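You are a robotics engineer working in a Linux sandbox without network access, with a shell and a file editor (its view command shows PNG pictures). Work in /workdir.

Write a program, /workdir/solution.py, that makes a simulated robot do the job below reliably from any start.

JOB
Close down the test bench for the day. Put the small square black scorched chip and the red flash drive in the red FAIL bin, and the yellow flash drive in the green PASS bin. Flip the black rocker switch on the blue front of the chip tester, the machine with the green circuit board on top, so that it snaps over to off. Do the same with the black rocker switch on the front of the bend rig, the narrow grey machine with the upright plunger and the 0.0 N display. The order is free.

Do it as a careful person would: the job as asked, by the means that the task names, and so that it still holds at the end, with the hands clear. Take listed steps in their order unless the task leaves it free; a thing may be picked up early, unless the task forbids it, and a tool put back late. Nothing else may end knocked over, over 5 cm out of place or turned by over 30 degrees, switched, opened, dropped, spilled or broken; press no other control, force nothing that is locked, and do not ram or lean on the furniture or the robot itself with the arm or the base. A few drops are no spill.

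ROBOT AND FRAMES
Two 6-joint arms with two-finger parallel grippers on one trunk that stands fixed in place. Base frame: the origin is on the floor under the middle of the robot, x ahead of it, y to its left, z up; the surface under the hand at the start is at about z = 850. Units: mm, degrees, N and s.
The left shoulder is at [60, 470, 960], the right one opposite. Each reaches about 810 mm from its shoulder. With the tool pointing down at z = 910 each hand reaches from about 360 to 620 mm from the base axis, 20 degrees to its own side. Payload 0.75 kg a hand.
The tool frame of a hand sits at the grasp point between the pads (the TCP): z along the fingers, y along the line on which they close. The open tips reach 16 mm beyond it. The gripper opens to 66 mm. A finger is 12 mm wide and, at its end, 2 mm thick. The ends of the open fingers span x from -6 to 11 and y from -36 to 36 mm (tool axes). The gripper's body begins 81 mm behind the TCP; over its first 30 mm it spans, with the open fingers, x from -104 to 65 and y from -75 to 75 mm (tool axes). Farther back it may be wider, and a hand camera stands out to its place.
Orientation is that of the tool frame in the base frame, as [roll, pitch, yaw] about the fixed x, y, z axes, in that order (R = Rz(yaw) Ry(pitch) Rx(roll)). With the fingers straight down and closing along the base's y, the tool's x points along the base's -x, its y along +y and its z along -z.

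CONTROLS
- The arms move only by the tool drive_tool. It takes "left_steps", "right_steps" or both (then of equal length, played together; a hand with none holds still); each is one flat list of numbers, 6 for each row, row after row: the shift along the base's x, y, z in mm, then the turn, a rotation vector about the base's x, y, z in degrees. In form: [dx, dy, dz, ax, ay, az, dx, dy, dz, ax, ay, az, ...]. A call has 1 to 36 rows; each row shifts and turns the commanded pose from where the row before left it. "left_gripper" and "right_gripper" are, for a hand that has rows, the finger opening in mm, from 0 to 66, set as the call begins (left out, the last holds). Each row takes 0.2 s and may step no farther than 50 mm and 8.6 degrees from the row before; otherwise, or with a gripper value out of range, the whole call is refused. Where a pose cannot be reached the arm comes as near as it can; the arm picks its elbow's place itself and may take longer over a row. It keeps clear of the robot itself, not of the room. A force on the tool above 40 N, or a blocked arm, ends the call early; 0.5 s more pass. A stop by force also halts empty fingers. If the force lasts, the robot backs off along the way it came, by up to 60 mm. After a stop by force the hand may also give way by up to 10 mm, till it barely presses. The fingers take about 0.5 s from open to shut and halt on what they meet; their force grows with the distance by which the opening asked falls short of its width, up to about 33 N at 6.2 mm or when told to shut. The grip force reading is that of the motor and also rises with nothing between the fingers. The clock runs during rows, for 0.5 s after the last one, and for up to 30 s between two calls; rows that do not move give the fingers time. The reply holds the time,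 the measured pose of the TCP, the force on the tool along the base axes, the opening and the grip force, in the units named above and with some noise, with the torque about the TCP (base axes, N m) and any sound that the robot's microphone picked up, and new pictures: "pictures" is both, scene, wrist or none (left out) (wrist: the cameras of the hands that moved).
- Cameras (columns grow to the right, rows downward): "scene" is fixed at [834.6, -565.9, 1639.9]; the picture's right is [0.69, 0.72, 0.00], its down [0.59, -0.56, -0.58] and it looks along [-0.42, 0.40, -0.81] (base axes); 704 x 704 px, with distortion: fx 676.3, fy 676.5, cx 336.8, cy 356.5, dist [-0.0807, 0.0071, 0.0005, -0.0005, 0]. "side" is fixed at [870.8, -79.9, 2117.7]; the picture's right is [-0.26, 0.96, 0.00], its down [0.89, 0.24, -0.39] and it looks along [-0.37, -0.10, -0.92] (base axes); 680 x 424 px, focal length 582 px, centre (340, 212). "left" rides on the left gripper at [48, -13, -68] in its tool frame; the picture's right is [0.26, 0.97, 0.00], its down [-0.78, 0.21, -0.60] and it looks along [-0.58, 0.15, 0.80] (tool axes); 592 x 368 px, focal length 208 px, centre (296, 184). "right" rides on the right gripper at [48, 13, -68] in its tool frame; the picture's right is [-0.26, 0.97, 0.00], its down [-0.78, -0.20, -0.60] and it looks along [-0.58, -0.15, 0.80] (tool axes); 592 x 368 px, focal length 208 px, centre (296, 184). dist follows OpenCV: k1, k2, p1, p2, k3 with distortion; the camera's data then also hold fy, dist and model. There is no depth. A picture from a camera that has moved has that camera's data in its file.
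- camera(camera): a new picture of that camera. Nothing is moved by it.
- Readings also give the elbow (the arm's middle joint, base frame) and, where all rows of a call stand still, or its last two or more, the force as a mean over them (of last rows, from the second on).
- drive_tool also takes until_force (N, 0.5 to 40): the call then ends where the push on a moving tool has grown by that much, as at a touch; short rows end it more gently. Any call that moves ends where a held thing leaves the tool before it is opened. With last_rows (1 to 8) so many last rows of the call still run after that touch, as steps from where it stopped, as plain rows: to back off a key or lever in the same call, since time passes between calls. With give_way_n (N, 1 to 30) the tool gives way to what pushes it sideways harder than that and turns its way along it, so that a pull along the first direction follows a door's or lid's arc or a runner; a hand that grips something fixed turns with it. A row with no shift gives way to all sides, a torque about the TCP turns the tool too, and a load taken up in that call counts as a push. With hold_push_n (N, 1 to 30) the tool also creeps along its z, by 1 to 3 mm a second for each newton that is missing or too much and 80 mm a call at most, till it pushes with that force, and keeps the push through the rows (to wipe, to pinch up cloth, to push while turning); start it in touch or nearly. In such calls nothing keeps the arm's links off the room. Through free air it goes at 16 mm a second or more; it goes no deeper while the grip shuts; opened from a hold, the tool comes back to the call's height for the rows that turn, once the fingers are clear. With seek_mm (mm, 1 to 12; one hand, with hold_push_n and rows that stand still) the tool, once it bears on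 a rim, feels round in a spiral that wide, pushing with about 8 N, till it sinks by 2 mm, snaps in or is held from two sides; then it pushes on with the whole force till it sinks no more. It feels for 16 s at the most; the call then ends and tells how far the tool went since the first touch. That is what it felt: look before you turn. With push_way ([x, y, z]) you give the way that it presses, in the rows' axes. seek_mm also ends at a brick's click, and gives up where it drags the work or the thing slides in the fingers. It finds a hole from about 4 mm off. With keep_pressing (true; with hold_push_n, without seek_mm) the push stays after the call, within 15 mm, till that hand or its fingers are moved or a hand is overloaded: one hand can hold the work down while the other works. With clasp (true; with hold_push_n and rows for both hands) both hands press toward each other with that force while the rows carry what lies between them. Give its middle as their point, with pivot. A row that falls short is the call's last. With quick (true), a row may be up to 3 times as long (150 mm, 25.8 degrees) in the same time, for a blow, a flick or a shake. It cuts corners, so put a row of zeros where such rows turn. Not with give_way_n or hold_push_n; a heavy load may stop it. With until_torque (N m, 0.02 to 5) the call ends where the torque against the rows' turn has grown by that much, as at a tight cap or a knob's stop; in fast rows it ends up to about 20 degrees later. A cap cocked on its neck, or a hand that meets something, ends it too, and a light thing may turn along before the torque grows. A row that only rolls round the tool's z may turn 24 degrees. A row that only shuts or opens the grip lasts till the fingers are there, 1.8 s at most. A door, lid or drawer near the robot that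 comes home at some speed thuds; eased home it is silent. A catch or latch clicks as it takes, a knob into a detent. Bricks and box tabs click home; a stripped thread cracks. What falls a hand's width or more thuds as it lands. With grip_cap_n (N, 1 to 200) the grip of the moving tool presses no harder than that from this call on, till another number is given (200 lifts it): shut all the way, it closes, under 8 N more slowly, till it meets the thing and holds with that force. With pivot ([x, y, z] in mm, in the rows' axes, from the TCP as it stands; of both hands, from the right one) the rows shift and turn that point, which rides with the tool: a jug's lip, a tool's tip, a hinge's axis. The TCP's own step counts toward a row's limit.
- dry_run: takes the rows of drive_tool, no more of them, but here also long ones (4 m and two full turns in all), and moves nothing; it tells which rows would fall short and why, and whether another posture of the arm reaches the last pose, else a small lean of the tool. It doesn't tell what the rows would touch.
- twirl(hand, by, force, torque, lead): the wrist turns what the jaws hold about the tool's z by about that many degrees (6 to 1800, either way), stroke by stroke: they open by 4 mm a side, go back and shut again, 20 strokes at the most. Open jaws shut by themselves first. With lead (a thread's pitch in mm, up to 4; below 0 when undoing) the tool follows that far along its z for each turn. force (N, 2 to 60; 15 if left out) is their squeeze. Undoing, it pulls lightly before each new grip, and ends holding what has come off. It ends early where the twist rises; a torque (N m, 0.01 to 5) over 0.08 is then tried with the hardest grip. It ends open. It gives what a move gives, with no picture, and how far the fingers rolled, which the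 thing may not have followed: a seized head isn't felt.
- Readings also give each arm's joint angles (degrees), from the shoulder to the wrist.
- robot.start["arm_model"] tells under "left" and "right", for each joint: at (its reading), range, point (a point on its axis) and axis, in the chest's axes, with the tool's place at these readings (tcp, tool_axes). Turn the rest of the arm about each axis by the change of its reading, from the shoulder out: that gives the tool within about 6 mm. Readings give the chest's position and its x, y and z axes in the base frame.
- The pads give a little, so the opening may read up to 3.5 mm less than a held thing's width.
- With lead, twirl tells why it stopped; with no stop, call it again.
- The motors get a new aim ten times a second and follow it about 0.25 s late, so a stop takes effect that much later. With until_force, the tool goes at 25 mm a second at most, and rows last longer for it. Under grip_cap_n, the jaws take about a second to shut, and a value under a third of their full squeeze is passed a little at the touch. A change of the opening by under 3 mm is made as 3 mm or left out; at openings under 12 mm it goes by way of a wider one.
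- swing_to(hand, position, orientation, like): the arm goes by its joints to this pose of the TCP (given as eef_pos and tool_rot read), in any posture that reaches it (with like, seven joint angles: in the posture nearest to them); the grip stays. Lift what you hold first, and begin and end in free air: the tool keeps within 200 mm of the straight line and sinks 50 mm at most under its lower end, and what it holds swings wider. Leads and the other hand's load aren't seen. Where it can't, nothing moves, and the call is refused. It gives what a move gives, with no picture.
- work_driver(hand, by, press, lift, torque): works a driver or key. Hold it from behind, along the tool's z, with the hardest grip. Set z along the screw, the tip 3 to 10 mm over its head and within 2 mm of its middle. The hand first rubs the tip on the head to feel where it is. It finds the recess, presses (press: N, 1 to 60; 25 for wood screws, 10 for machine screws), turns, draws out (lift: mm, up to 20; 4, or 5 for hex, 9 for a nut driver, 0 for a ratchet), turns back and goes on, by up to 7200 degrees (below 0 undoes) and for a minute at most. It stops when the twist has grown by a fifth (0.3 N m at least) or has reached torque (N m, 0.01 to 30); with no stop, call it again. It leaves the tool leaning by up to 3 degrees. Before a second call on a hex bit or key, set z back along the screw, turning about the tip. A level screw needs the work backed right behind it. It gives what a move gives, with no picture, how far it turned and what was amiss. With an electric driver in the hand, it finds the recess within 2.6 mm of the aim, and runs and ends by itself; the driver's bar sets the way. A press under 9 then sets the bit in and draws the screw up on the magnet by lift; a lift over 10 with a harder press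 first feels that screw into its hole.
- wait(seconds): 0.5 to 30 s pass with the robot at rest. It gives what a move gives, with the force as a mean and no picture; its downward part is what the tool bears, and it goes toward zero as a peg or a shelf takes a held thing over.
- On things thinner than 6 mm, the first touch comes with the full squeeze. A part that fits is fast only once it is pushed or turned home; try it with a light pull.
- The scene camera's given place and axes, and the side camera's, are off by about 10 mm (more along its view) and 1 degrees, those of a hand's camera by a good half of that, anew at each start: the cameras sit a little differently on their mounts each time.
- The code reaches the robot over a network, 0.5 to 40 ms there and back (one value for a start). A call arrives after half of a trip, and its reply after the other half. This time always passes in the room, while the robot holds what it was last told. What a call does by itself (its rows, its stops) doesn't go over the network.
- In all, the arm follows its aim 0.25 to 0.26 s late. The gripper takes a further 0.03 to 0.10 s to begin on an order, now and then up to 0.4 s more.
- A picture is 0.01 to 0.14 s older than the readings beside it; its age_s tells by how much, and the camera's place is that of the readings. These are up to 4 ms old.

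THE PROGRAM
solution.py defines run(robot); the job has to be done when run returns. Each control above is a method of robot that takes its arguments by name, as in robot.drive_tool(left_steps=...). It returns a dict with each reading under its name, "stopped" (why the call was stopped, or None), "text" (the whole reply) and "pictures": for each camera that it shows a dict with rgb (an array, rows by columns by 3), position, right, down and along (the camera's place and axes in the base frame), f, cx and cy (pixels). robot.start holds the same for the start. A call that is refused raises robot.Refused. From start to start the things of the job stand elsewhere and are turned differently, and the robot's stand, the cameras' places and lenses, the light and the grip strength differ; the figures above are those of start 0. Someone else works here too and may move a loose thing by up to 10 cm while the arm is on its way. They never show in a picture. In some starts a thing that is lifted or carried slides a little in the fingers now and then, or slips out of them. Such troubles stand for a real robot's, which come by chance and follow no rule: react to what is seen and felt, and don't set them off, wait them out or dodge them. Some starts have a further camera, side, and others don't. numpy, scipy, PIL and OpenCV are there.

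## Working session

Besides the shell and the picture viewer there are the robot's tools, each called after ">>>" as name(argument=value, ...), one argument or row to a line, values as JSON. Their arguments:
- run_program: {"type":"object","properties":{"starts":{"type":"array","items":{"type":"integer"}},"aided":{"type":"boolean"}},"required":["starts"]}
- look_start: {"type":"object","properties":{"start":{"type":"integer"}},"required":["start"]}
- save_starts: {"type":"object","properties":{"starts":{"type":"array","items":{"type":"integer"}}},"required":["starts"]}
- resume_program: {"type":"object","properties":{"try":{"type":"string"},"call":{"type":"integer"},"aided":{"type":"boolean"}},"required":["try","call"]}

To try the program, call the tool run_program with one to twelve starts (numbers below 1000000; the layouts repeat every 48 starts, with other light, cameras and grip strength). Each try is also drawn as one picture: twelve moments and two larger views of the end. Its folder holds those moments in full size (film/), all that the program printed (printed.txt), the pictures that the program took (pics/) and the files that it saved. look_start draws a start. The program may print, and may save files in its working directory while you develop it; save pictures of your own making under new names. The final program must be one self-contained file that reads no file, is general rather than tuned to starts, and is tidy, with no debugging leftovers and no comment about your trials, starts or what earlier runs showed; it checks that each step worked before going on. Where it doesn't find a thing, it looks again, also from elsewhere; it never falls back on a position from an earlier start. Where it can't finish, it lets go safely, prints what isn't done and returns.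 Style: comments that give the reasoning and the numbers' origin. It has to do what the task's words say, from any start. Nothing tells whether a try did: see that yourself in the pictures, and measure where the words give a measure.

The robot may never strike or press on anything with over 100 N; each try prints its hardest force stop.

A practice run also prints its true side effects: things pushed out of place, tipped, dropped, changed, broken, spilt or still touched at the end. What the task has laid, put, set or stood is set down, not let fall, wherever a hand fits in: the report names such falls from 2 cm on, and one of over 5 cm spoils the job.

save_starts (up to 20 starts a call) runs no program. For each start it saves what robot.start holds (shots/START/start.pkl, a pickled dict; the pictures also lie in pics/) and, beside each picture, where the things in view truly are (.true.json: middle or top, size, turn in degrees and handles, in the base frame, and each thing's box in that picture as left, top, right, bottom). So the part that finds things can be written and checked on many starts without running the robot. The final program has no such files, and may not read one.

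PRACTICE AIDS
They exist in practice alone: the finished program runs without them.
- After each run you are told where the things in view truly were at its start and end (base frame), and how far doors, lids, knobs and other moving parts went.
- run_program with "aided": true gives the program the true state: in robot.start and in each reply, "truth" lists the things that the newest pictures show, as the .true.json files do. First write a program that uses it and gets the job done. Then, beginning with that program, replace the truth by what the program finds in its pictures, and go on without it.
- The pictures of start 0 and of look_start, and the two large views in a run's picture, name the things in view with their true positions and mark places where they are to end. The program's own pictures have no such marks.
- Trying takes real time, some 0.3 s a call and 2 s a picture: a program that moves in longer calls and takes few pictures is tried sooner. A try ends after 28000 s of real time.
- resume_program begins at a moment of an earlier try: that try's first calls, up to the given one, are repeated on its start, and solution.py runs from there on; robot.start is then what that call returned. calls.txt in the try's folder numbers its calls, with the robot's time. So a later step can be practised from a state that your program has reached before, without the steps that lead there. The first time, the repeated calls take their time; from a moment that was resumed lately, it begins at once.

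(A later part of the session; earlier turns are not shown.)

```bash
cd /workdir && ls -la . parts dev && cat mk.sh && cat parts/p1_core.py parts/p2_calib.py
```

```text
.:
total 84
drwxr-xr-x 10 agent agent  4096 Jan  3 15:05 .
drwxr-xr-x 22 root  root   4096 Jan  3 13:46 ..
drwxr-xr-x  2 agent agent  4096 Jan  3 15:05 __pycache__
drwxr-xr-x  2 agent agent  4096 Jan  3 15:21 dev
-rw-r--r--  1 agent agent    98 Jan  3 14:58 mk.sh
drwxr-xr-x  2 agent agent  4096 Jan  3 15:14 parts
drwxr-xr-x  2 agent agent  4096 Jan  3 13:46 pics
drwxr-xr-x  9 agent agent  4096 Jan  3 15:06 runs
drwxr-xr-x 42 agent agent  4096 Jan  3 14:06 shots
-rw-r--r--  1 agent agent 33646 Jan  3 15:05 solution.py
drwxr-xr-x  3 agent agent  4096 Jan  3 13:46 start0
drwxr-xr-x  2 agent agent  4096 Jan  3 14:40 v

dev:
total 51608
drwxr-xr-x  2 agent agent     4096 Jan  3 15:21 .
drwxr-xr-x 10 agent agent     4096 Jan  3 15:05 ..
-rw-r--r--  1 agent agent      272 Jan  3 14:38 M.npy
-rw-r--r--  1 agent agent     1622 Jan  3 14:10 base.py
-rw-r--r--  1 agent agent      834 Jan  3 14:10 e1.py
-rw-r--r--  1 agent agent     1181 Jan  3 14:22 e2.py
-rw-r--r--  1 agent agent     1721 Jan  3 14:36 errm.py
-rw-r--r--  1 agent agent     5528 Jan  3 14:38 fing.py
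-rw-r--r--  1 agent agent      975 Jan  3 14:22 kin0.py
-rw-r--r--  1 agent agent      299 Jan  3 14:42 ld.py
-rw-r--r--  1 agent agent     2597 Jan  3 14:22 lib0.py
-rw-r--r--  1 agent agent      739 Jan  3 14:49 mkviews.py
-rw-r--r--  1 agent agent      718 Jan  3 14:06 mont.py
-rw-r--r--  1 agent agent     4720 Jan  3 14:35 sfm.py
-rw-r--r--  1 agent agent      817 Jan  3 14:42 t_cal.py
-rw-r--r--  1 agent agent      576 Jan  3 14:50 t_crop.py
-rw-r--r--  1 agent agent      985 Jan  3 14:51 t_fix.py
-rw-r--r--  1 agent agent      690 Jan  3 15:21 t_misc.py
-rw-r--r--  1 agent agent      905 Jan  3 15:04 t_pan.py
-rw-r--r--  1 agent agent     1545 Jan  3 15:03 t_pan0.py
-rw-r--r--  1 agent agent     2143 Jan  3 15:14 t_plan.py
-rw-r--r--  1 agent agent     1577 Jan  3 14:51 t_see.py
-rw-r--r--  1 agent agent      597 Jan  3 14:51 t_wr.py
-rw-r--r--  1 agent agent     1938 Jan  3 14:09 tru.py
-rw-r--r--  1 agent agent    18960 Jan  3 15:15 ws.pkl
-rw-r--r--  1 agent agent 52706490 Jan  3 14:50 wv.pkl
-rw-r--r--  1 agent agent     2034 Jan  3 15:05 x0.py
-rw-r--r--  1 agent agent     1863 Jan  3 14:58 x1.py
-rw-r--r--  1 agent agent     1758 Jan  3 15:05 x2.py

parts:
total 64
drwxr-xr-x  2 agent agent  4096 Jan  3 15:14 .
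drwxr-xr-x 10 agent agent  4096 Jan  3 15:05 ..
-rw-r--r--  1 agent agent  9453 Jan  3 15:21 p1_core.py
-rw-r--r--  1 agent agent  6535 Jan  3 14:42 p2_calib.py
-rw-r--r--  1 agent agent  8851 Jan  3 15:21 p3a_see.py
-rw-r--r--  1 agent agent  5951 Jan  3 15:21 p3b_panel.py
-rw-r--r--  1 agent agent  3035 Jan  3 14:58 p4_arm.py
-rw-r--r--  1 agent agent 10412 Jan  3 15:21 p5_plan.py
cd /workdir; cat parts/p*.py dev/x0.py dev/$1.py > solution.py; python3 -m py_compile solution.py
"""Close down the test bench: sort a chip and two flash drives into bins, switch two machines off.

The arms' readings are some degrees off, so each arm first calibrates itself from a few pictures
of the bench and of its own fingers. After that, every thing is looked at again from close by,
right before the hand touches it, and again afterwards to check the result.
Units are mm, degrees and N. A pose is a pair (position, rotation matrix) in the base frame.
"""
from dataclasses import dataclass, replace
from functools import cached_property
from itertools import combinations, product

import cv2
import numpy as np
from scipy.optimize import least_squares, minimize
from scipy.spatial.transform import Rotation

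BENCH = 850.0  # height of the bench top, as given with the job
UP = np.array([0.0, 0.0, 1.0])


# ---------------------------------------------------------------- geometry

def turn(vector):
    """Rotation matrix of a rotation vector in degrees."""
    return Rotation.from_rotvec(vector, degrees=True).as_matrix()


def turn_between(start, end):
    """Rotation vector, about the base axes, that takes one orientation to another."""
    return Rotation.from_matrix(end @ start.T).as_rotvec(degrees=True)


def rot_z(angle):
    c, s = np.cos(np.radians(angle)), np.sin(np.radians(angle))
    return np.array([[c, -s, 0], [s, c, 0], [0, 0, 1]])


def rot_y(angle):
    c, s = np.cos(np.radians(angle)), np.sin(np.radians(angle))
    return np.array([[c, 0, s], [0, 1, 0], [-s, 0, c]])


def bearing(vector):
    return np.degrees(np.arctan2(vector[1], vector[0]))


def tool_turn(yaw, lean=0.0, toward=None):
    """Fingers down, the camera looking out along `yaw`, the tips swung by `lean` to `toward`."""
    toward = yaw if toward is None else toward
    return rot_z(toward) @ rot_y(-lean) @ rot_z(yaw - toward) @ rot_y(180)


def given_camera(picture):
    """The camera pose that comes with a picture; its axes are rounded, so square them up."""
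    u, _, v = np.linalg.svd(np.array([picture[k] for k in ("right", "down", "along")], float).T)
    return np.array(picture["position"], float), u @ v


def pixels(points, camera, lens):
    """Array coordinates of points in a picture; what lies behind the lens lands far outside."""
    local = (points - camera[0]) @ camera[1]
    depth = np.maximum(local[..., 2], 1e-3)
    x, y = local[..., 0] / depth, local[..., 1] / depth
    if lens.get("dist") is not None:
        k1, k2, p1, p2, k3 = lens["dist"]
        r = np.minimum(x * x + y * y, 1.5)  # the polynomial folds back far outside the picture
        gain = 1 + r * (k1 + r * (k2 + r * k3))
        x, y = (x * gain + 2 * p1 * x * y + p2 * (r + 2 * x * x),
                y * gain + p1 * (r + 2 * y * y) + 2 * p2 * x * y)
    uv = np.stack([lens["f"] * x + lens["cx"], lens.get("fy", lens["f"]) * y + lens["cy"]], -1)
    return np.clip(uv - 0.5, -3e3, 3e3)


def lookup(image, uv):
    """Bilinear values at a 2-D array of array coordinates; zero outside the image."""
    return cv2.remap(image, uv.astype(np.float32), None, cv2.INTER_LINEAR)


def level_grid(low, high, step, z):
    """Points of a level rectangle: rows run along x, columns along y."""
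    x, y = np.meshgrid(np.arange(low[0], high[0], step), np.arange(low[1], high[1], step),
                       indexing="ij")
    return np.dstack([x, y, np.full_like(x, z)])


def ramp(value, low, high):
    return np.clip((value - low) / (high - low), 0, 1).astype(np.float32)


def blur(image, sigma):
    return cv2.GaussianBlur(image, (0, 0), sigma)


# ---------------------------------------------------------------- the arm's build

# Link lengths from robot.start["arm_model"]. Joints here: waist, shoulder, elbow, forearm roll,
# wrist pitch, wrist roll, all zero with the arm pointing straight up.
SHOULDER = {"left": np.array([60.0, 470.0, 960.0]), "right": np.array([60.0, -470.0, 960.0])}
JOINT_SIGN = {"left": np.array([-1, 1, 1, -1, 1, -1]), "right": np.ones(6)}
UPPER_ARM = np.array([59.55, 0.0, 300.0])
FOREARM = 300.0
HAND = 199.7
UPPER_LENGTH = np.linalg.norm(UPPER_ARM)
STRETCHED = UPPER_LENGTH + FOREARM  # shoulder to wrist with a straight elbow
OPEN = 66.0

# A finger in the tool frame, y counted outward from its pad, measured in the hand cameras'
# pictures. Its three straight outline edges (inner, tip, outer) each run with the finger on the
# same side; hull and root enclose all of it.
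TIP = np.array([2.5, 0.0, 16.0])
FINGER_EDGES = np.array([[[-3.9, 0.45, 14.9], [-26.0, 6.4, -46.1]],
                         [[7.2, 0.35, 16.2], [-2.4, 0.25, 16.0]],
                         [[15.8, 22.3, -31.1], [6.2, 2.45, 14.9]]])
FINGER_HULL = np.array([[-3, 0, 16], [8, 0, 16], [7, 3, 16], [-27, 5, -48], [27, 5, -49],
                        [17, 25, -31], [19, 33, -39], [20, 33, -47], [-22, 34, -44]])
FINGER_ROOT = np.array(list(product((-30, 25), (4, 27), (-50, -72))))


def forward(side, q):
    R = rot_z(q[0]) @ rot_y(q[1])
    elbow = SHOULDER[side] + R @ UPPER_ARM
    R = R @ rot_y(q[2])
    wrist = elbow + FOREARM * R[:, 2]
    R = R @ rot_z(q[3]) @ rot_y(q[4]) @ rot_z(q[5])
    return wrist + HAND * R[:, 2], R


def stretch(side, pose):
    """How far the wrist is from the shoulder."""
    return np.linalg.norm(pose[0] - HAND * pose[1][:, 2] - SHOULDER[side])


def inverse(side, pose):
    """Joints for a pose, elbow up and forearm not flipped; a straight arm where it is too far."""
    w = pose[0] - HAND * pose[1][:, 2] - SHOULDER[side]
    d = min(np.linalg.norm(w), STRETCHED - 1e-3)
    crank = np.degrees(np.arctan2(UPPER_ARM[0], UPPER_ARM[2]))
    lift = np.arccos((UPPER_LENGTH ** 2 + d * d - FOREARM ** 2) / (2 * UPPER_LENGTH * d))
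    bend = np.arccos((d * d - UPPER_LENGTH ** 2 - FOREARM ** 2) / (2 * UPPER_LENGTH * FOREARM))
    waist = bearing(w)
    shoulder = np.degrees(np.arctan2(np.hypot(w[0], w[1]), w[2]) - lift) - crank
    elbow = np.degrees(bend) + crank
    M = (rot_z(waist) @ rot_y(shoulder + elbow)).T @ pose[1]
    roll = (bearing(M[:, 2]) + 90) % 180 - 90
    M = rot_z(roll).T @ M
    pitch = np.degrees(np.arctan2(M[0, 2], M[2, 2]))
    return np.array([waist, shoulder, elbow, roll, pitch, bearing((rot_y(pitch).T @ M)[:, 0])])


def on_fingers(points, opening):
    """Points of one finger, placed on both fingers of a gripper with this opening."""
    points = points + [0, opening / 2, 0]
    return np.array([points * [1, -1, 1], points])


@dataclass
class Reading:
    """What one reply says about one arm."""
    side: str
    joints: np.ndarray
    pose: tuple
    opening: float
    picture: dict

    @classmethod
    def of(cls, side, reply):
        joints = np.delete(reply[side + "_joint angles"], 2) * JOINT_SIGN[side]  # third is a dummy
        R = Rotation.from_euler("xyz", reply[side + "_tool_rot"], degrees=True).as_matrix()
        return cls(side, joints, (np.array(reply[side + "_eef_pos"], float), R),
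                   reply[side + "_grip_width"], (reply.get("pictures") or {}).get(side))

    def true_pose(self, joint_error):
        """The read pose, which is finer than the read joints, moved by the joints' errors."""
        p0, R0 = forward(self.side, self.joints)
        p1, R1 = forward(self.side, self.joints + joint_error)
        return self.pose[0] + p1 - p0, R1 @ R0.T @ self.pose[1]


def mounted(tool, mount):
    """Pose of a camera that sits at `mount` in the frame of the tool."""
    return tool[0] + tool[1] @ mount[0], tool[1] @ mount[1]


def nudged(pose, change):
    return pose[0] + change[:3], turn(change[3:]) @ pose[1]


# ---------------------------------------------------------------- pictures

class View:
    """A picture, the pose of its camera, and which of its pixels the fingers leave free."""

    def __init__(self, picture, camera=None, free=None, mat=None):
        self.lens = picture
        self.rgb = np.asarray(picture["rgb"], np.float32)
        self.camera = camera or given_camera(picture)
        self.free = np.ones(self.rgb.shape[:2], np.float32) if free is None else free
        self.mat = mat  # the colour of the bench mat in this camera, if it is known already

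    @cached_property
    def shades(self):
        return shade(blur(self.rgb, 0.6))

    @cached_property
    def classes(self):
        return colour_classes(self.rgb, mat_colour([self]) if self.mat is None else self.mat)

    def sample(self, image, points):
        """Values of `image` at a grid of points, and whether the picture shows each point."""
        uv = pixels(points, self.camera, self.lens)
        return lookup(image, uv), lookup(self.free, uv) > 0.99

    def grain(self, points):
        """Length on a level surface that one pixel covers there."""
        ray = points - self.camera[0]
        return (ray ** 2).sum(-1) / np.maximum(-ray[..., 2], 1) / self.lens["f"]


def hand_view(reading, joint_error, mount, mat=None):
    """View through a hand camera, with the fingers and four pixels round them masked."""
    free = np.ones(reading.picture["rgb"].shape[:2], np.uint8)
    for hull in (FINGER_HULL, FINGER_ROOT):
        for part in on_fingers(hull, reading.opening):
            outline = cv2.convexHull(pixels(part, mount, reading.picture).round().astype(np.int32))
            cv2.fillConvexPoly(free, outline, 0)
            cv2.polylines(free, [outline], True, 0, 8)
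    camera = mounted(reading.true_pose(joint_error), mount)
    return View(reading.picture, camera, free.astype(np.float32), mat)


# ---------------------------------------------------------------- self-calibration

def fit_mount(readings, mount):
    """Where the camera truly sits on the hand, from the outline of the fingers.

    All readings have one opening, so the fingers stay dark in every picture while the room
    behind them changes: a bright percentile of the stack leaves a clean silhouette.
    """
    lens, opening = readings[0].picture, readings[0].opening
    green = np.percentile([r.picture["rgb"][..., 1] for r in readings], 75, axis=0)
    light = blur(np.log(green + 20).astype(np.float32), 0.7)
    spans = [np.linspace(0.06, 1, 14), np.linspace(0.25, 0.75, 4), np.linspace(0.08, 1, 10)]

    def edge_points(ahead):
        points = [a + (s + ahead) * (b - a) for (a, b), span in zip(FINGER_EDGES, spans)
                  for s in span]
        return on_fingers(np.array(points), opening).reshape(-1, 3)

    points = edge_points(0)
    way = pixels(edge_points(0.01), mount, lens) - pixels(points, mount, lens)
    outward = way[:, ::-1] * [-1, 1] / np.linalg.norm(way, axis=1)[:, None]
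    outward[:len(points) // 2] *= -1  # the mirrored finger

    # The mount is off by about 5 mm: try every shift within three times that.
    shifts = np.array(list(product(np.arange(-15, 15.1, 1.25), repeat=3)))
    uv = pixels(points - shifts[:, None], mount, lens)
    soft = blur(light, 1.3)
    inner, outer = lookup(soft, uv - 3 * outward), lookup(soft, uv + 3 * outward)
    rise = np.where((inner > 0) & (outer > 0), np.clip(outer - inner, -0.4, 0.4), 0)
    change = np.r_[shifts[rise.mean(1).argmax()], 0, 0, 0]

    for reach in (6, 4, 3):
        uv = pixels(points, nudged(mount, change), lens)
        across = np.arange(-reach, reach + 0.1, 0.25)
        line = uv[:, None] + across[:, None] * outward[:, None]
        inner = lookup(light, line - 0.75 * outward[:, None])
        outer = lookup(light, line + 0.75 * outward[:, None])
        rise = np.where((inner > 0) & (outer > 0), outer - inner, 0)
        edge, good = line[np.arange(len(uv)), rise.argmax(1)], rise.max(1) > 0.12

        def misfit(x):
            off = ((pixels(points, nudged(mount, x), lens) - edge) * outward).sum(1)
            return np.r_[off[good] / 0.5, x / [6, 6, 6, 0.4, 0.4, 0.4]]

        change = least_squares(misfit, change, loss="cauchy").x
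    fitting = np.sum(np.abs(misfit(change)[:-6]) < 2)
    return nudged(mount, change) if fitting > 0.6 * len(points) else None


PRINT_LEVEL = BENCH + 2.3  # the flat boards and modules that give the bench its texture


def match_bench(views, centre, reach):
    """Pairs of camera rays, (view a, view b, ray in a, ray in b), to one spot on the bench.

    Each picture is unwarped onto the bench at 1 mm a pixel; a patch of one is then found again
    in another within `reach` mm, whatever the two camera poses were.
    """
    half = 16
    grid = level_grid(centre - [260, 380], centre + [200, 380], 1.0, PRINT_LEVEL)
    maps = []
    for view in views:
        image, shown = view.sample(view.rgb, grid)
        usable = (shown & (view.grain(grid) < 3.5)).astype(np.uint8)
        usable = cv2.erode(usable, np.ones((2 * half + 1,) * 2), borderValue=0)
        maps.append((blur(image, 1.0), usable))

    def rays(view, cells):
        points = grid[0, 0] + np.c_[cells, np.zeros(len(cells))]
        return (points - view.camera[0]) @ view.camera[1]

    matches = []
    for a, b in combinations(range(len(views)), 2):
        (first, usable_a), (second, usable_b) = maps[a], maps[b]
        corners = cv2.goodFeaturesToTrack(first.mean(2), 50, 0.01, 14, blockSize=9,
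                                          mask=usable_a & usable_b)
        pairs = []
        for col, row in [] if corners is None else corners[:, 0].astype(int):
            patch = first[row - half:row + half + 1, col - half:col + half + 1]
            top, left = max(row - half - reach, 0), max(col - half - reach, 0)
            window = second[top:row + half + reach + 1, left:col + half + reach + 1]
            score = cv2.matchTemplate(window, patch, cv2.TM_CCOEFF_NORMED)
            i, j = np.unravel_index(score.argmax(), score.shape)
            if score[i, j] > 0.8 and 0 < i < score.shape[0] - 1 and 0 < j < score.shape[1] - 1:
                fine = [0.5 * (lo - hi) / min(lo - 2 * mid + hi, -1e-6)  # top of a parabola
                        for lo, mid, hi in (score[i - 1:i + 2, j], score[i, j - 1:j + 2])]
                pairs.append([row, col, top + half + i + fine[0], left + half + j + fine[1]])
        if len(pairs) < 6:
            continue
        # Tall things and the boards' repeating pattern do not follow one common warp.
        pairs = np.array(pairs)
        warp, agree = cv2.estimateAffine2D(pairs[:, :2].copy(), pairs[:, 2:].copy(),
                                           ransacReprojThreshold=2.5)
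        if warp is not None and agree.sum() >= 6:
            pairs = pairs[agree[:, 0] > 0]
            matches.append((a, b, rays(views[a], pairs[:, :2]), rays(views[b], pairs[:, 2:])))
    return matches


def fit_joint_errors(readings, mount, centre):
    """Constant errors of the six joints that make all pictures of the bench agree.

    Returns them with the number of matched spots that fit. The job puts the errors at a few
    degrees, mostly in the light wrist; each picture may also be off by a little play of its own.
    """
    spread = np.r_[1, 1, 1.5, 3, 2.5, 2.5, np.tile([0.7] * 3 + [0.15] * 3, len(readings))]
    x, fitting = np.zeros(len(spread)), 0
    for reach in (40, 8):
        matches = match_bench([hand_view(r, x[:6], mount) for r in readings], centre, reach)
        if not matches:
            break

        def misfit(x):
            cameras = [nudged(mounted(r.true_pose(x[:6]), mount), play)
                       for r, play in zip(readings, x[6:].reshape(-1, 6))]
            gaps = []
            for a, b, *pair in matches:
                spots = []
                for (origin, R), rays in zip((cameras[a], cameras[b]), pair):
                    rays = rays @ R.T
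                    spots.append(origin + rays * (PRINT_LEVEL - origin[2]) / rays[:, 2:])
                gaps.append((spots[0] - spots[1])[:, :2].ravel() / 0.7)
            return np.r_[np.concatenate(gaps), x / spread]

        for loss in ("soft_l1", "cauchy"):
            fit = least_squares(misfit, x, loss=loss, x_scale=spread, max_nfev=25)
            x = fit.x
        fitting = int(np.sum(np.abs(fit.fun[:-len(x)]) < 1.5)) // 2
    return x[:6], fitting
```

```bash
cd /workdir && cat parts/p3a_see.py parts/p3b_panel.py
```

```text
# ---------------------------------------------------------------- finding loose things

@dataclass(frozen=True)
class Kind:
    """A box-shaped thing, and the nested rectangles that it shows from above.

    A zone is (length, width, colour class, least share of that class), from the inside out;
    a minus before the class means anything else. Sizes are measured in unwarped pictures.
    """
    name: str
    size: tuple  # length, width, height
    step: float  # cell size that still resolves the zones
    zones: tuple
    overturned: tuple = ()  # other sets of zones, for how it may lie after a fall


def drive_kind(colour):
    """A pale label on a coloured body; the size leaves out the 12 mm plug."""
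    around = (61, 35, "-" + colour, 0.45)
    return Kind(colour + " flash drive", (46, 19, 9), 1.5,
                ((33, 12, "pale", 0.3), (45, 19, colour, 0.25), around),
                (((44, 17, colour, 0.5), around),))


def bin_kind(name, colour):
    return Kind(name, (160, 110, 50), 5.0,
                ((160, 110, colour, 0.45), (188, 138, "-" + colour, 0.6)))


CHIP = Kind("scorched chip", (27, 27, 3), 2.5, ((25, 25, "black", 0.4), (47, 47, "ground", 0.65)),
            tuple(((26, 26, "-" + c, 0.5), (47, 47, c, 0.7)) for c in ("mat", "red")))
RED_DRIVE, YELLOW_DRIVE = drive_kind("red"), drive_kind("yellow")
FAIL_BIN, PASS_BIN = bin_kind("FAIL bin", "red"), bin_kind("PASS bin", "leaf")
BINS = (FAIL_BIN, PASS_BIN)
BIN_FLOOR = BENCH + 3.0
SURE = 0.6  # a whole thing scores 0.7 to 0.9, the things that look most like one up to 0.6
MAT_COLOUR = np.array([60.0, 115.0, 98.0], np.float32)  # the bench mat under white light
WORK_AREA = (np.array([170.0, -850.0]), np.array([820.0, 850.0]))  # all that the arms can reach


@dataclass
class Found:
    kind: Kind
    place: np.ndarray  # middle of its footprint, x and y
    yaw: float  # direction of its length
    score: float  # 1 for a whole, sharp outline
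    floor: float = BENCH
    view: View = None


def mat_colour(views):
    """The mat fills much of every wide picture, so it serves as the white balance."""
    samples = [view.sample(view.rgb, level_grid(*WORK_AREA, 8.0, BENCH)) for view in views]
    colours = np.vstack([colours[shown] for colours, shown in samples])
    r, g, b = colours.T
    teal = colours[(g > 1.25 * r) & (b > 0.7 * g) & (b < 1.12 * g) & (g > 30)]
    return np.median(teal, axis=0) if len(teal) > 50 else MAT_COLOUR


def surroundings(image):
    """Median, over a patch far larger than the chip, of an image that runs from 0 to 1."""
    small = (np.clip(cv2.resize(image, None, fx=0.25, fy=0.25), 0, 1) * 255).astype(np.uint8)
    return cv2.resize(cv2.medianBlur(small, 41), image.shape[::-1]) / 255


def colour_classes(rgb, mat):
    """Maps from 0 to 1 of how well each pixel fits each colour class."""
    gain = MAT_COLOUR / mat
    # Glare greys the mat, which is no colour cast: take over only part of the red ratio.
    gain[0] = np.sqrt(gain[0] * gain[1] * gain[1] / gain[2])
    r, g, b = (blur(rgb, 0.6) * gain).transpose(2, 0, 1)
    bright = np.maximum(np.maximum(r, g), b) + 8  # 8 levels keep noise down in the dark
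    vivid = (bright - 8 - np.minimum(np.minimum(r, g), b)) / bright
    green = (g - r) / bright
    blueness = (b - r) / np.maximum(g - r, 4)  # 0.7 on the mat, whatever the glare
    lit = np.maximum(surroundings(bright / 400) * 400, MAT_COLOUR[1])
    classes = {
        "red": ramp((r - g) / bright, 0.12, 0.32) * ramp((g - b) / bright, 0.25, 0.12),
        "yellow": ramp((g - b) / bright, 0.15, 0.38) * ramp(r / (g + 1), 0.75, 0.95),
        "leaf": ramp(green, 0.04, 0.12) * ramp(blueness, 0.58, 0.33),
        "mat": ramp(green, 0.08, 0.2) * ramp(np.abs(blueness - 0.7), 0.35, 0.2),
        "pale": ramp(vivid, 0.38, 0.2),
        # In glare the chip is as bright as the mat, but it stays the duller of the two.
        "black": ramp(vivid / (surroundings(vivid) + 0.02), 0.8, 0.45)
        * ramp(bright / lit, 1.5, 1.1),
    }
    ground = np.max([classes[colour] for colour in ("mat", "red", "leaf")], axis=0)
    return classes | {"ground": ground * (1 - classes["black"])}


def box_kernel(length, width, yaw, step, size):
    """Soft-edged mask of a turned rectangle, on a square grid of `size` cells."""
    x, y = np.meshgrid(*[(np.arange(size) - size // 2) * step] * 2, indexing="ij")
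    c, s = np.cos(np.radians(yaw)), np.sin(np.radians(yaw))
    outside = np.maximum(np.abs(c * x + s * y) - length / 2, np.abs(c * y - s * x) - width / 2)
    return ramp(outside, step / 2, -step / 2)


def evidence(view, kind, colour, grid):
    """One colour class over a grid on the floor, for a thing this high; a half where unseen."""
    layers = []
    # Unwarped at the level of its foot, a bin smears away from the camera, and at the level of
    # its rim toward it; what both have in common is its exact footprint.
    for height in [kind.size[2]] + [0] * (kind in BINS):
        points = grid + height * UP
        layer, shown = view.sample(view.classes[colour.lstrip("-")], points)
        layers.append(np.where(shown & (view.grain(points) < 2.3 * kind.step), layer, 0.5))
    layer = np.min(layers, axis=0).astype(np.float32)
    return 1 - layer if colour.startswith("-") else layer


def search_box(view, kind, zones, low, high, floor, step, yaws, avoid=()):
    """Best place and yaw of a thing. All zones must fit, so their scores multiply."""
    rim = int(np.hypot(*zones[-1][:2]) / 2 / step) + 1
    grid = level_grid(low - rim * step, high + (rim + 1) * step, step, floor)
    maps = [evidence(view, kind, zone[2], grid) for zone in zones]
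    places = grid[rim:-rim, rim:-rim, :2]
    allowed = np.ones(places.shape[:2], np.float32)
    for place in avoid:
        allowed *= np.linalg.norm(places - place, axis=2) > kind.size[0]
    best = None
    for yaw in yaws:
        score, inner = allowed, 0
        for (length, width, _, least), layer in zip(zones, maps):
            box = box_kernel(length, width, yaw, step, 2 * rim + 1)
            share = cv2.matchTemplate(layer, (box - inner) / np.sum(box - inner), cv2.TM_CCORR)
            score, inner = score * ramp(share, least, 1), box
        cell = np.unravel_index(score.argmax(), score.shape)
        fit = float(score[cell]) ** (1 / len(zones))
        if best is None or fit > best.score:
            best = Found(kind, places[cell], yaw, fit, floor, view)
    return best


def find_thing(view, kind, near=None, radius=0.0, floor=BENCH, zones=None, avoid=()):
    """The best fit for a thing in one view, within `radius` of `near` or anywhere in reach."""
    low, high = WORK_AREA if near is None else (near - radius, near + radius)
    zones, step = zones or kind.zones, kind.step
    yaws = np.arange(0, 90 if kind is CHIP else 180, 10.0)
    coarse = search_box(view, kind, zones, low, high, floor, step, yaws, avoid)
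    if coarse.score == 0:
        return coarse
    return search_box(view, kind, zones, coarse.place - 1.5 * step, coarse.place + 1.5 * step,
                      floor, step / 5, coarse.yaw + np.arange(-9, 9.1, 1.0))


def in_frame_of(thing, points):
    """Level coordinates of points along and across a thing."""
    return (points[..., :2] - thing.place) @ rot_z(thing.yaw)[:2, :2]


def beyond_outline(thing, points):
    """How far points lie outside a thing's footprint; below zero inside it."""
    return np.max(np.abs(in_frame_of(thing, points)) - np.array(thing.kind.size[:2]) / 2, axis=-1)


def bin_is_there(view, box):
    """Whether the part of a bin that a close view shows is where it was measured before."""
    grid = level_grid(box.place - 130, box.place + 130, 3.0, BENCH)
    colour, beyond = evidence(view, box.kind, box.kind.zones[0][2], grid), beyond_outline(box, grid)
    seen = colour != 0.5
    inside, outside = colour[seen & (beyond < -8)], colour[seen & (beyond > 8) & (beyond < 25)]
    return len(inside) > 60 and inside.mean() > 0.65 and np.sum(outside) < 20 + 0.15 * len(outside)


def mat_share(view, points):
    """Share of some points on the bench that is not seen to be anything but bare mat."""
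    mat, shown = view.sample(view.classes["mat"], points.reshape(1, -1, 3))
    return np.mean(np.where(shown, mat, 1))


def richest_patch(view):
    """The part of the bench, short of the machines, with the most corners to calibrate on."""
    grid = level_grid(WORK_AREA[0], (700, WORK_AREA[1][1]), 2.0, BENCH)
    image, shown = view.sample(view.shades[..., 1], grid)
    mat = view.sample(view.classes["mat"], grid)[0] * shown
    among_mat = (cv2.erode(shown.astype(np.uint8), np.ones((9, 9))) > 0) * (blur(mat, 25) > 0.25)
    corners = np.minimum(cv2.cornerMinEigenVal(image, 5) ** 0.5, 0.08) * among_mat
    richness = blur(corners.astype(np.float32), 35)
    return grid[np.unravel_index(richness.argmax(), richness.shape)][:2]


# ---------------------------------------------------------------- finding the switches

@dataclass(frozen=True)
class Machine:
    """A front panel as a drawing, measured in pictures that were unwarped onto its plane.

    Each shape is (left, right, bottom, top, how far it stands out, colour), counted from the
    middle of the rocker; later ones cover earlier ones. Squares are drawn as discs, and a shape
    without a colour is left out of the comparison because its look changes.
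    """
    name: str
    level: float  # the rocker's pivot above the bench
    display: tuple  # left, right, bottom, top of the lettering that goes out with the power
    shapes: tuple


INK, STEEL, MAT = (35, 36, 36), (135, 135, 135), (45, 85, 70)
TESTER = Machine("chip tester", 38.0, (-246, -180, 0, 20), (
    (-160, 37, -38, -32, 0, MAT), (-160, 37, -33, 47, 0, STEEL),
    (-160, 30.5, -27.5, 40.5, 0, (35, 55, 80)), (-150, -92, -22, 30, 0, None),  # the dial
    (-14, 14, 22.5, 27.5, 0, (110, 120, 135)), (-56, -32, -7.5, -2.5, 0, (110, 120, 135)),
    (-53.5, -34.5, 1.5, 20.5, 4, (50, 150, 75)), (-12.5, 12.5, -18.5, 18.5, 2, INK)))
RIG = Machine("bend rig", 33.0, (-141, -75, 1, 17), (
    (-154, 29, -33, -25, 0, MAT), (-154, 29, -25, 37, 0, (175, 175, 170)),
    (-152, -64, -8, 26, 0, INK), (-149, -67, -5, 23, 0, (135, 150, 135)),
    (-142, -72, -1, 19, 0, None), (-13, 13, 22, 27, 0, (115, 115, 112)),
    (-52.5, -29.5, -0.5, 22.5, 1, (85, 90, 85)), (-50.5, -31.5, 1.5, 20.5, 3, (220, 220, 215)),
    (-12.5, 12.5, -18.5, 18.5, 2, INK)))


@dataclass
class Panel:
    machine: Machine
    place: np.ndarray  # middle of the rocker on the panel's face, x, y and z
    yaw: float  # direction into the panel
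    score: float


def shade(rgb):
    """On a log scale, a change of light only adds a constant."""
    return np.log(np.asarray(rgb, np.float32) + 12)


def drawing(machine, step, left):
    """Points of a panel (into it, to the left, up) right of `left`, and their shades."""
    fine = 0.5
    u, z = np.meshgrid(np.arange(left, 40, fine), np.arange(-40, 50, fine))
    paint, known, out = np.zeros(u.shape + (3,), np.float32), np.zeros(u.shape), np.zeros(u.shape)
    for u0, u1, z0, z1, proud, colour in machine.shapes:
        du, dz = (2 * u - u0 - u1) / (u1 - u0), (2 * z - z0 - z1) / (z1 - z0)
        inside = (np.hypot(du, dz) if u1 - u0 == z1 - z0 else np.maximum(abs(du), abs(dz))) < 1
        paint[inside], known[inside], out[inside] = shade(colour or 0), bool(colour), proud
    soft = blur(known, step / fine / 2)
    paint = blur(paint * known[..., None], step / fine / 2) / np.maximum(soft, 1e-3)[..., None]
    keep = np.zeros(u.shape, bool)
    keep[::int(step / fine), ::int(step / fine)] = True
    keep &= soft > 0.75
    return np.c_[-out[keep], -u[keep], z[keep]], paint[keep]


def likeness(views, points, paint):
    """How like the drawing each row of points looks: a correlation of shades for each view.

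    A view counts by the share of the panel that it shows, and a glimpse alone scores low.
    """
    total, weight = 0, 0
    for view in views:
        seen, shown = view.sample(view.shades, points)
        w = shown[..., None] / np.maximum(3 * shown.sum(1), 1)[:, None, None]
        a, b = (x - (w * x).sum((1, 2), keepdims=True) for x in (seen, paint))
        ab, aa, bb = ((w * x).sum((1, 2)) for x in (a * b, a * a, b * b))
        share = shown.mean(1) ** 2
        total, weight = total + share * ab / np.sqrt((aa + 0.01) * (bb + 0.01)), weight + share
    return total / np.maximum(weight, 0.3 * len(views) ** 0.5)


def refine_panel(views, panel, step=3.0, left=-160.0, yaw_too=True):
    """Shift, and unless told otherwise turn, a panel's drawing till it fits best."""
    points, paint = drawing(panel.machine, step, left)

    def moved(x):
        return panel.place + x[:3], panel.yaw + (x[3] / 2 if yaw_too else 0)

    def cost(x):
        place, yaw = moved(x)
        # The calibration gets heights right to about 3 mm; this keeps depth and height apart.
        doubt = 0.002 * ((place[2] - BENCH - panel.machine.level) / 3) ** 2
        return doubt - likeness(views, (place + points @ rot_z(yaw).T)[None], paint)[0]

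    n = 4 if yaw_too else 3
    start = np.r_[np.zeros((1, n)), 2 * step * np.eye(n)]
    fit = minimize(cost, start[0], method="Nelder-Mead",
                   options={"initial_simplex": start, "xatol": 0.1, "fatol": 1e-4})
    return Panel(panel.machine, *moved(fit.x), -fit.fun)


def find_panel(views, machine, low=(560, -900), high=(900, 900)):
    """Search a machine's front, which faces the robot, between two corners on the bench."""
    points, paint = drawing(machine, 8.0, -160)
    places = level_grid(low, high, 8.0, BENCH + machine.level)
    score = np.array([likeness(views, row[:, None] + points, paint) for row in places])
    peaks = np.argwhere(score == cv2.dilate(score, np.ones((7, 7))))
    peaks = sorted(map(tuple, peaks), key=lambda cell: -score[cell])[:3]
    tries = [refine_panel(views, Panel(machine, places[cell], 0.0, 0.0), 6.0) for cell in peaks]
    return refine_panel(views, max(tries, key=lambda panel: panel.score))


def on_panel(panel, u, z):
    """Points of a panel's face, u to the right of the rocker's middle and z above it."""
    return panel.place + np.stack([np.zeros_like(u), -u, z], -1) @ rot_z(panel.yaw).T


def lettering(view, panel):
    """Contrast of fine strokes on a machine's display, or None where it is mostly hidden."""
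    u0, u1, z0, z1 = panel.machine.display
    points = on_panel(panel, *np.meshgrid(np.arange(u0, u1, 1.0), np.arange(z0, z1, 1.0)))
    light, shown = view.sample(view.shades[..., 1], points)
    whole = shown.all(axis=0)
    if whole.mean() < 0.6:
        return None
    # Letters change from column to column; the frame and glare hardly do.
    columns = blur(light[:, whole], 1.0)
    return float(np.median(np.std(columns - cv2.blur(columns, (15, 1)), axis=1)))
```

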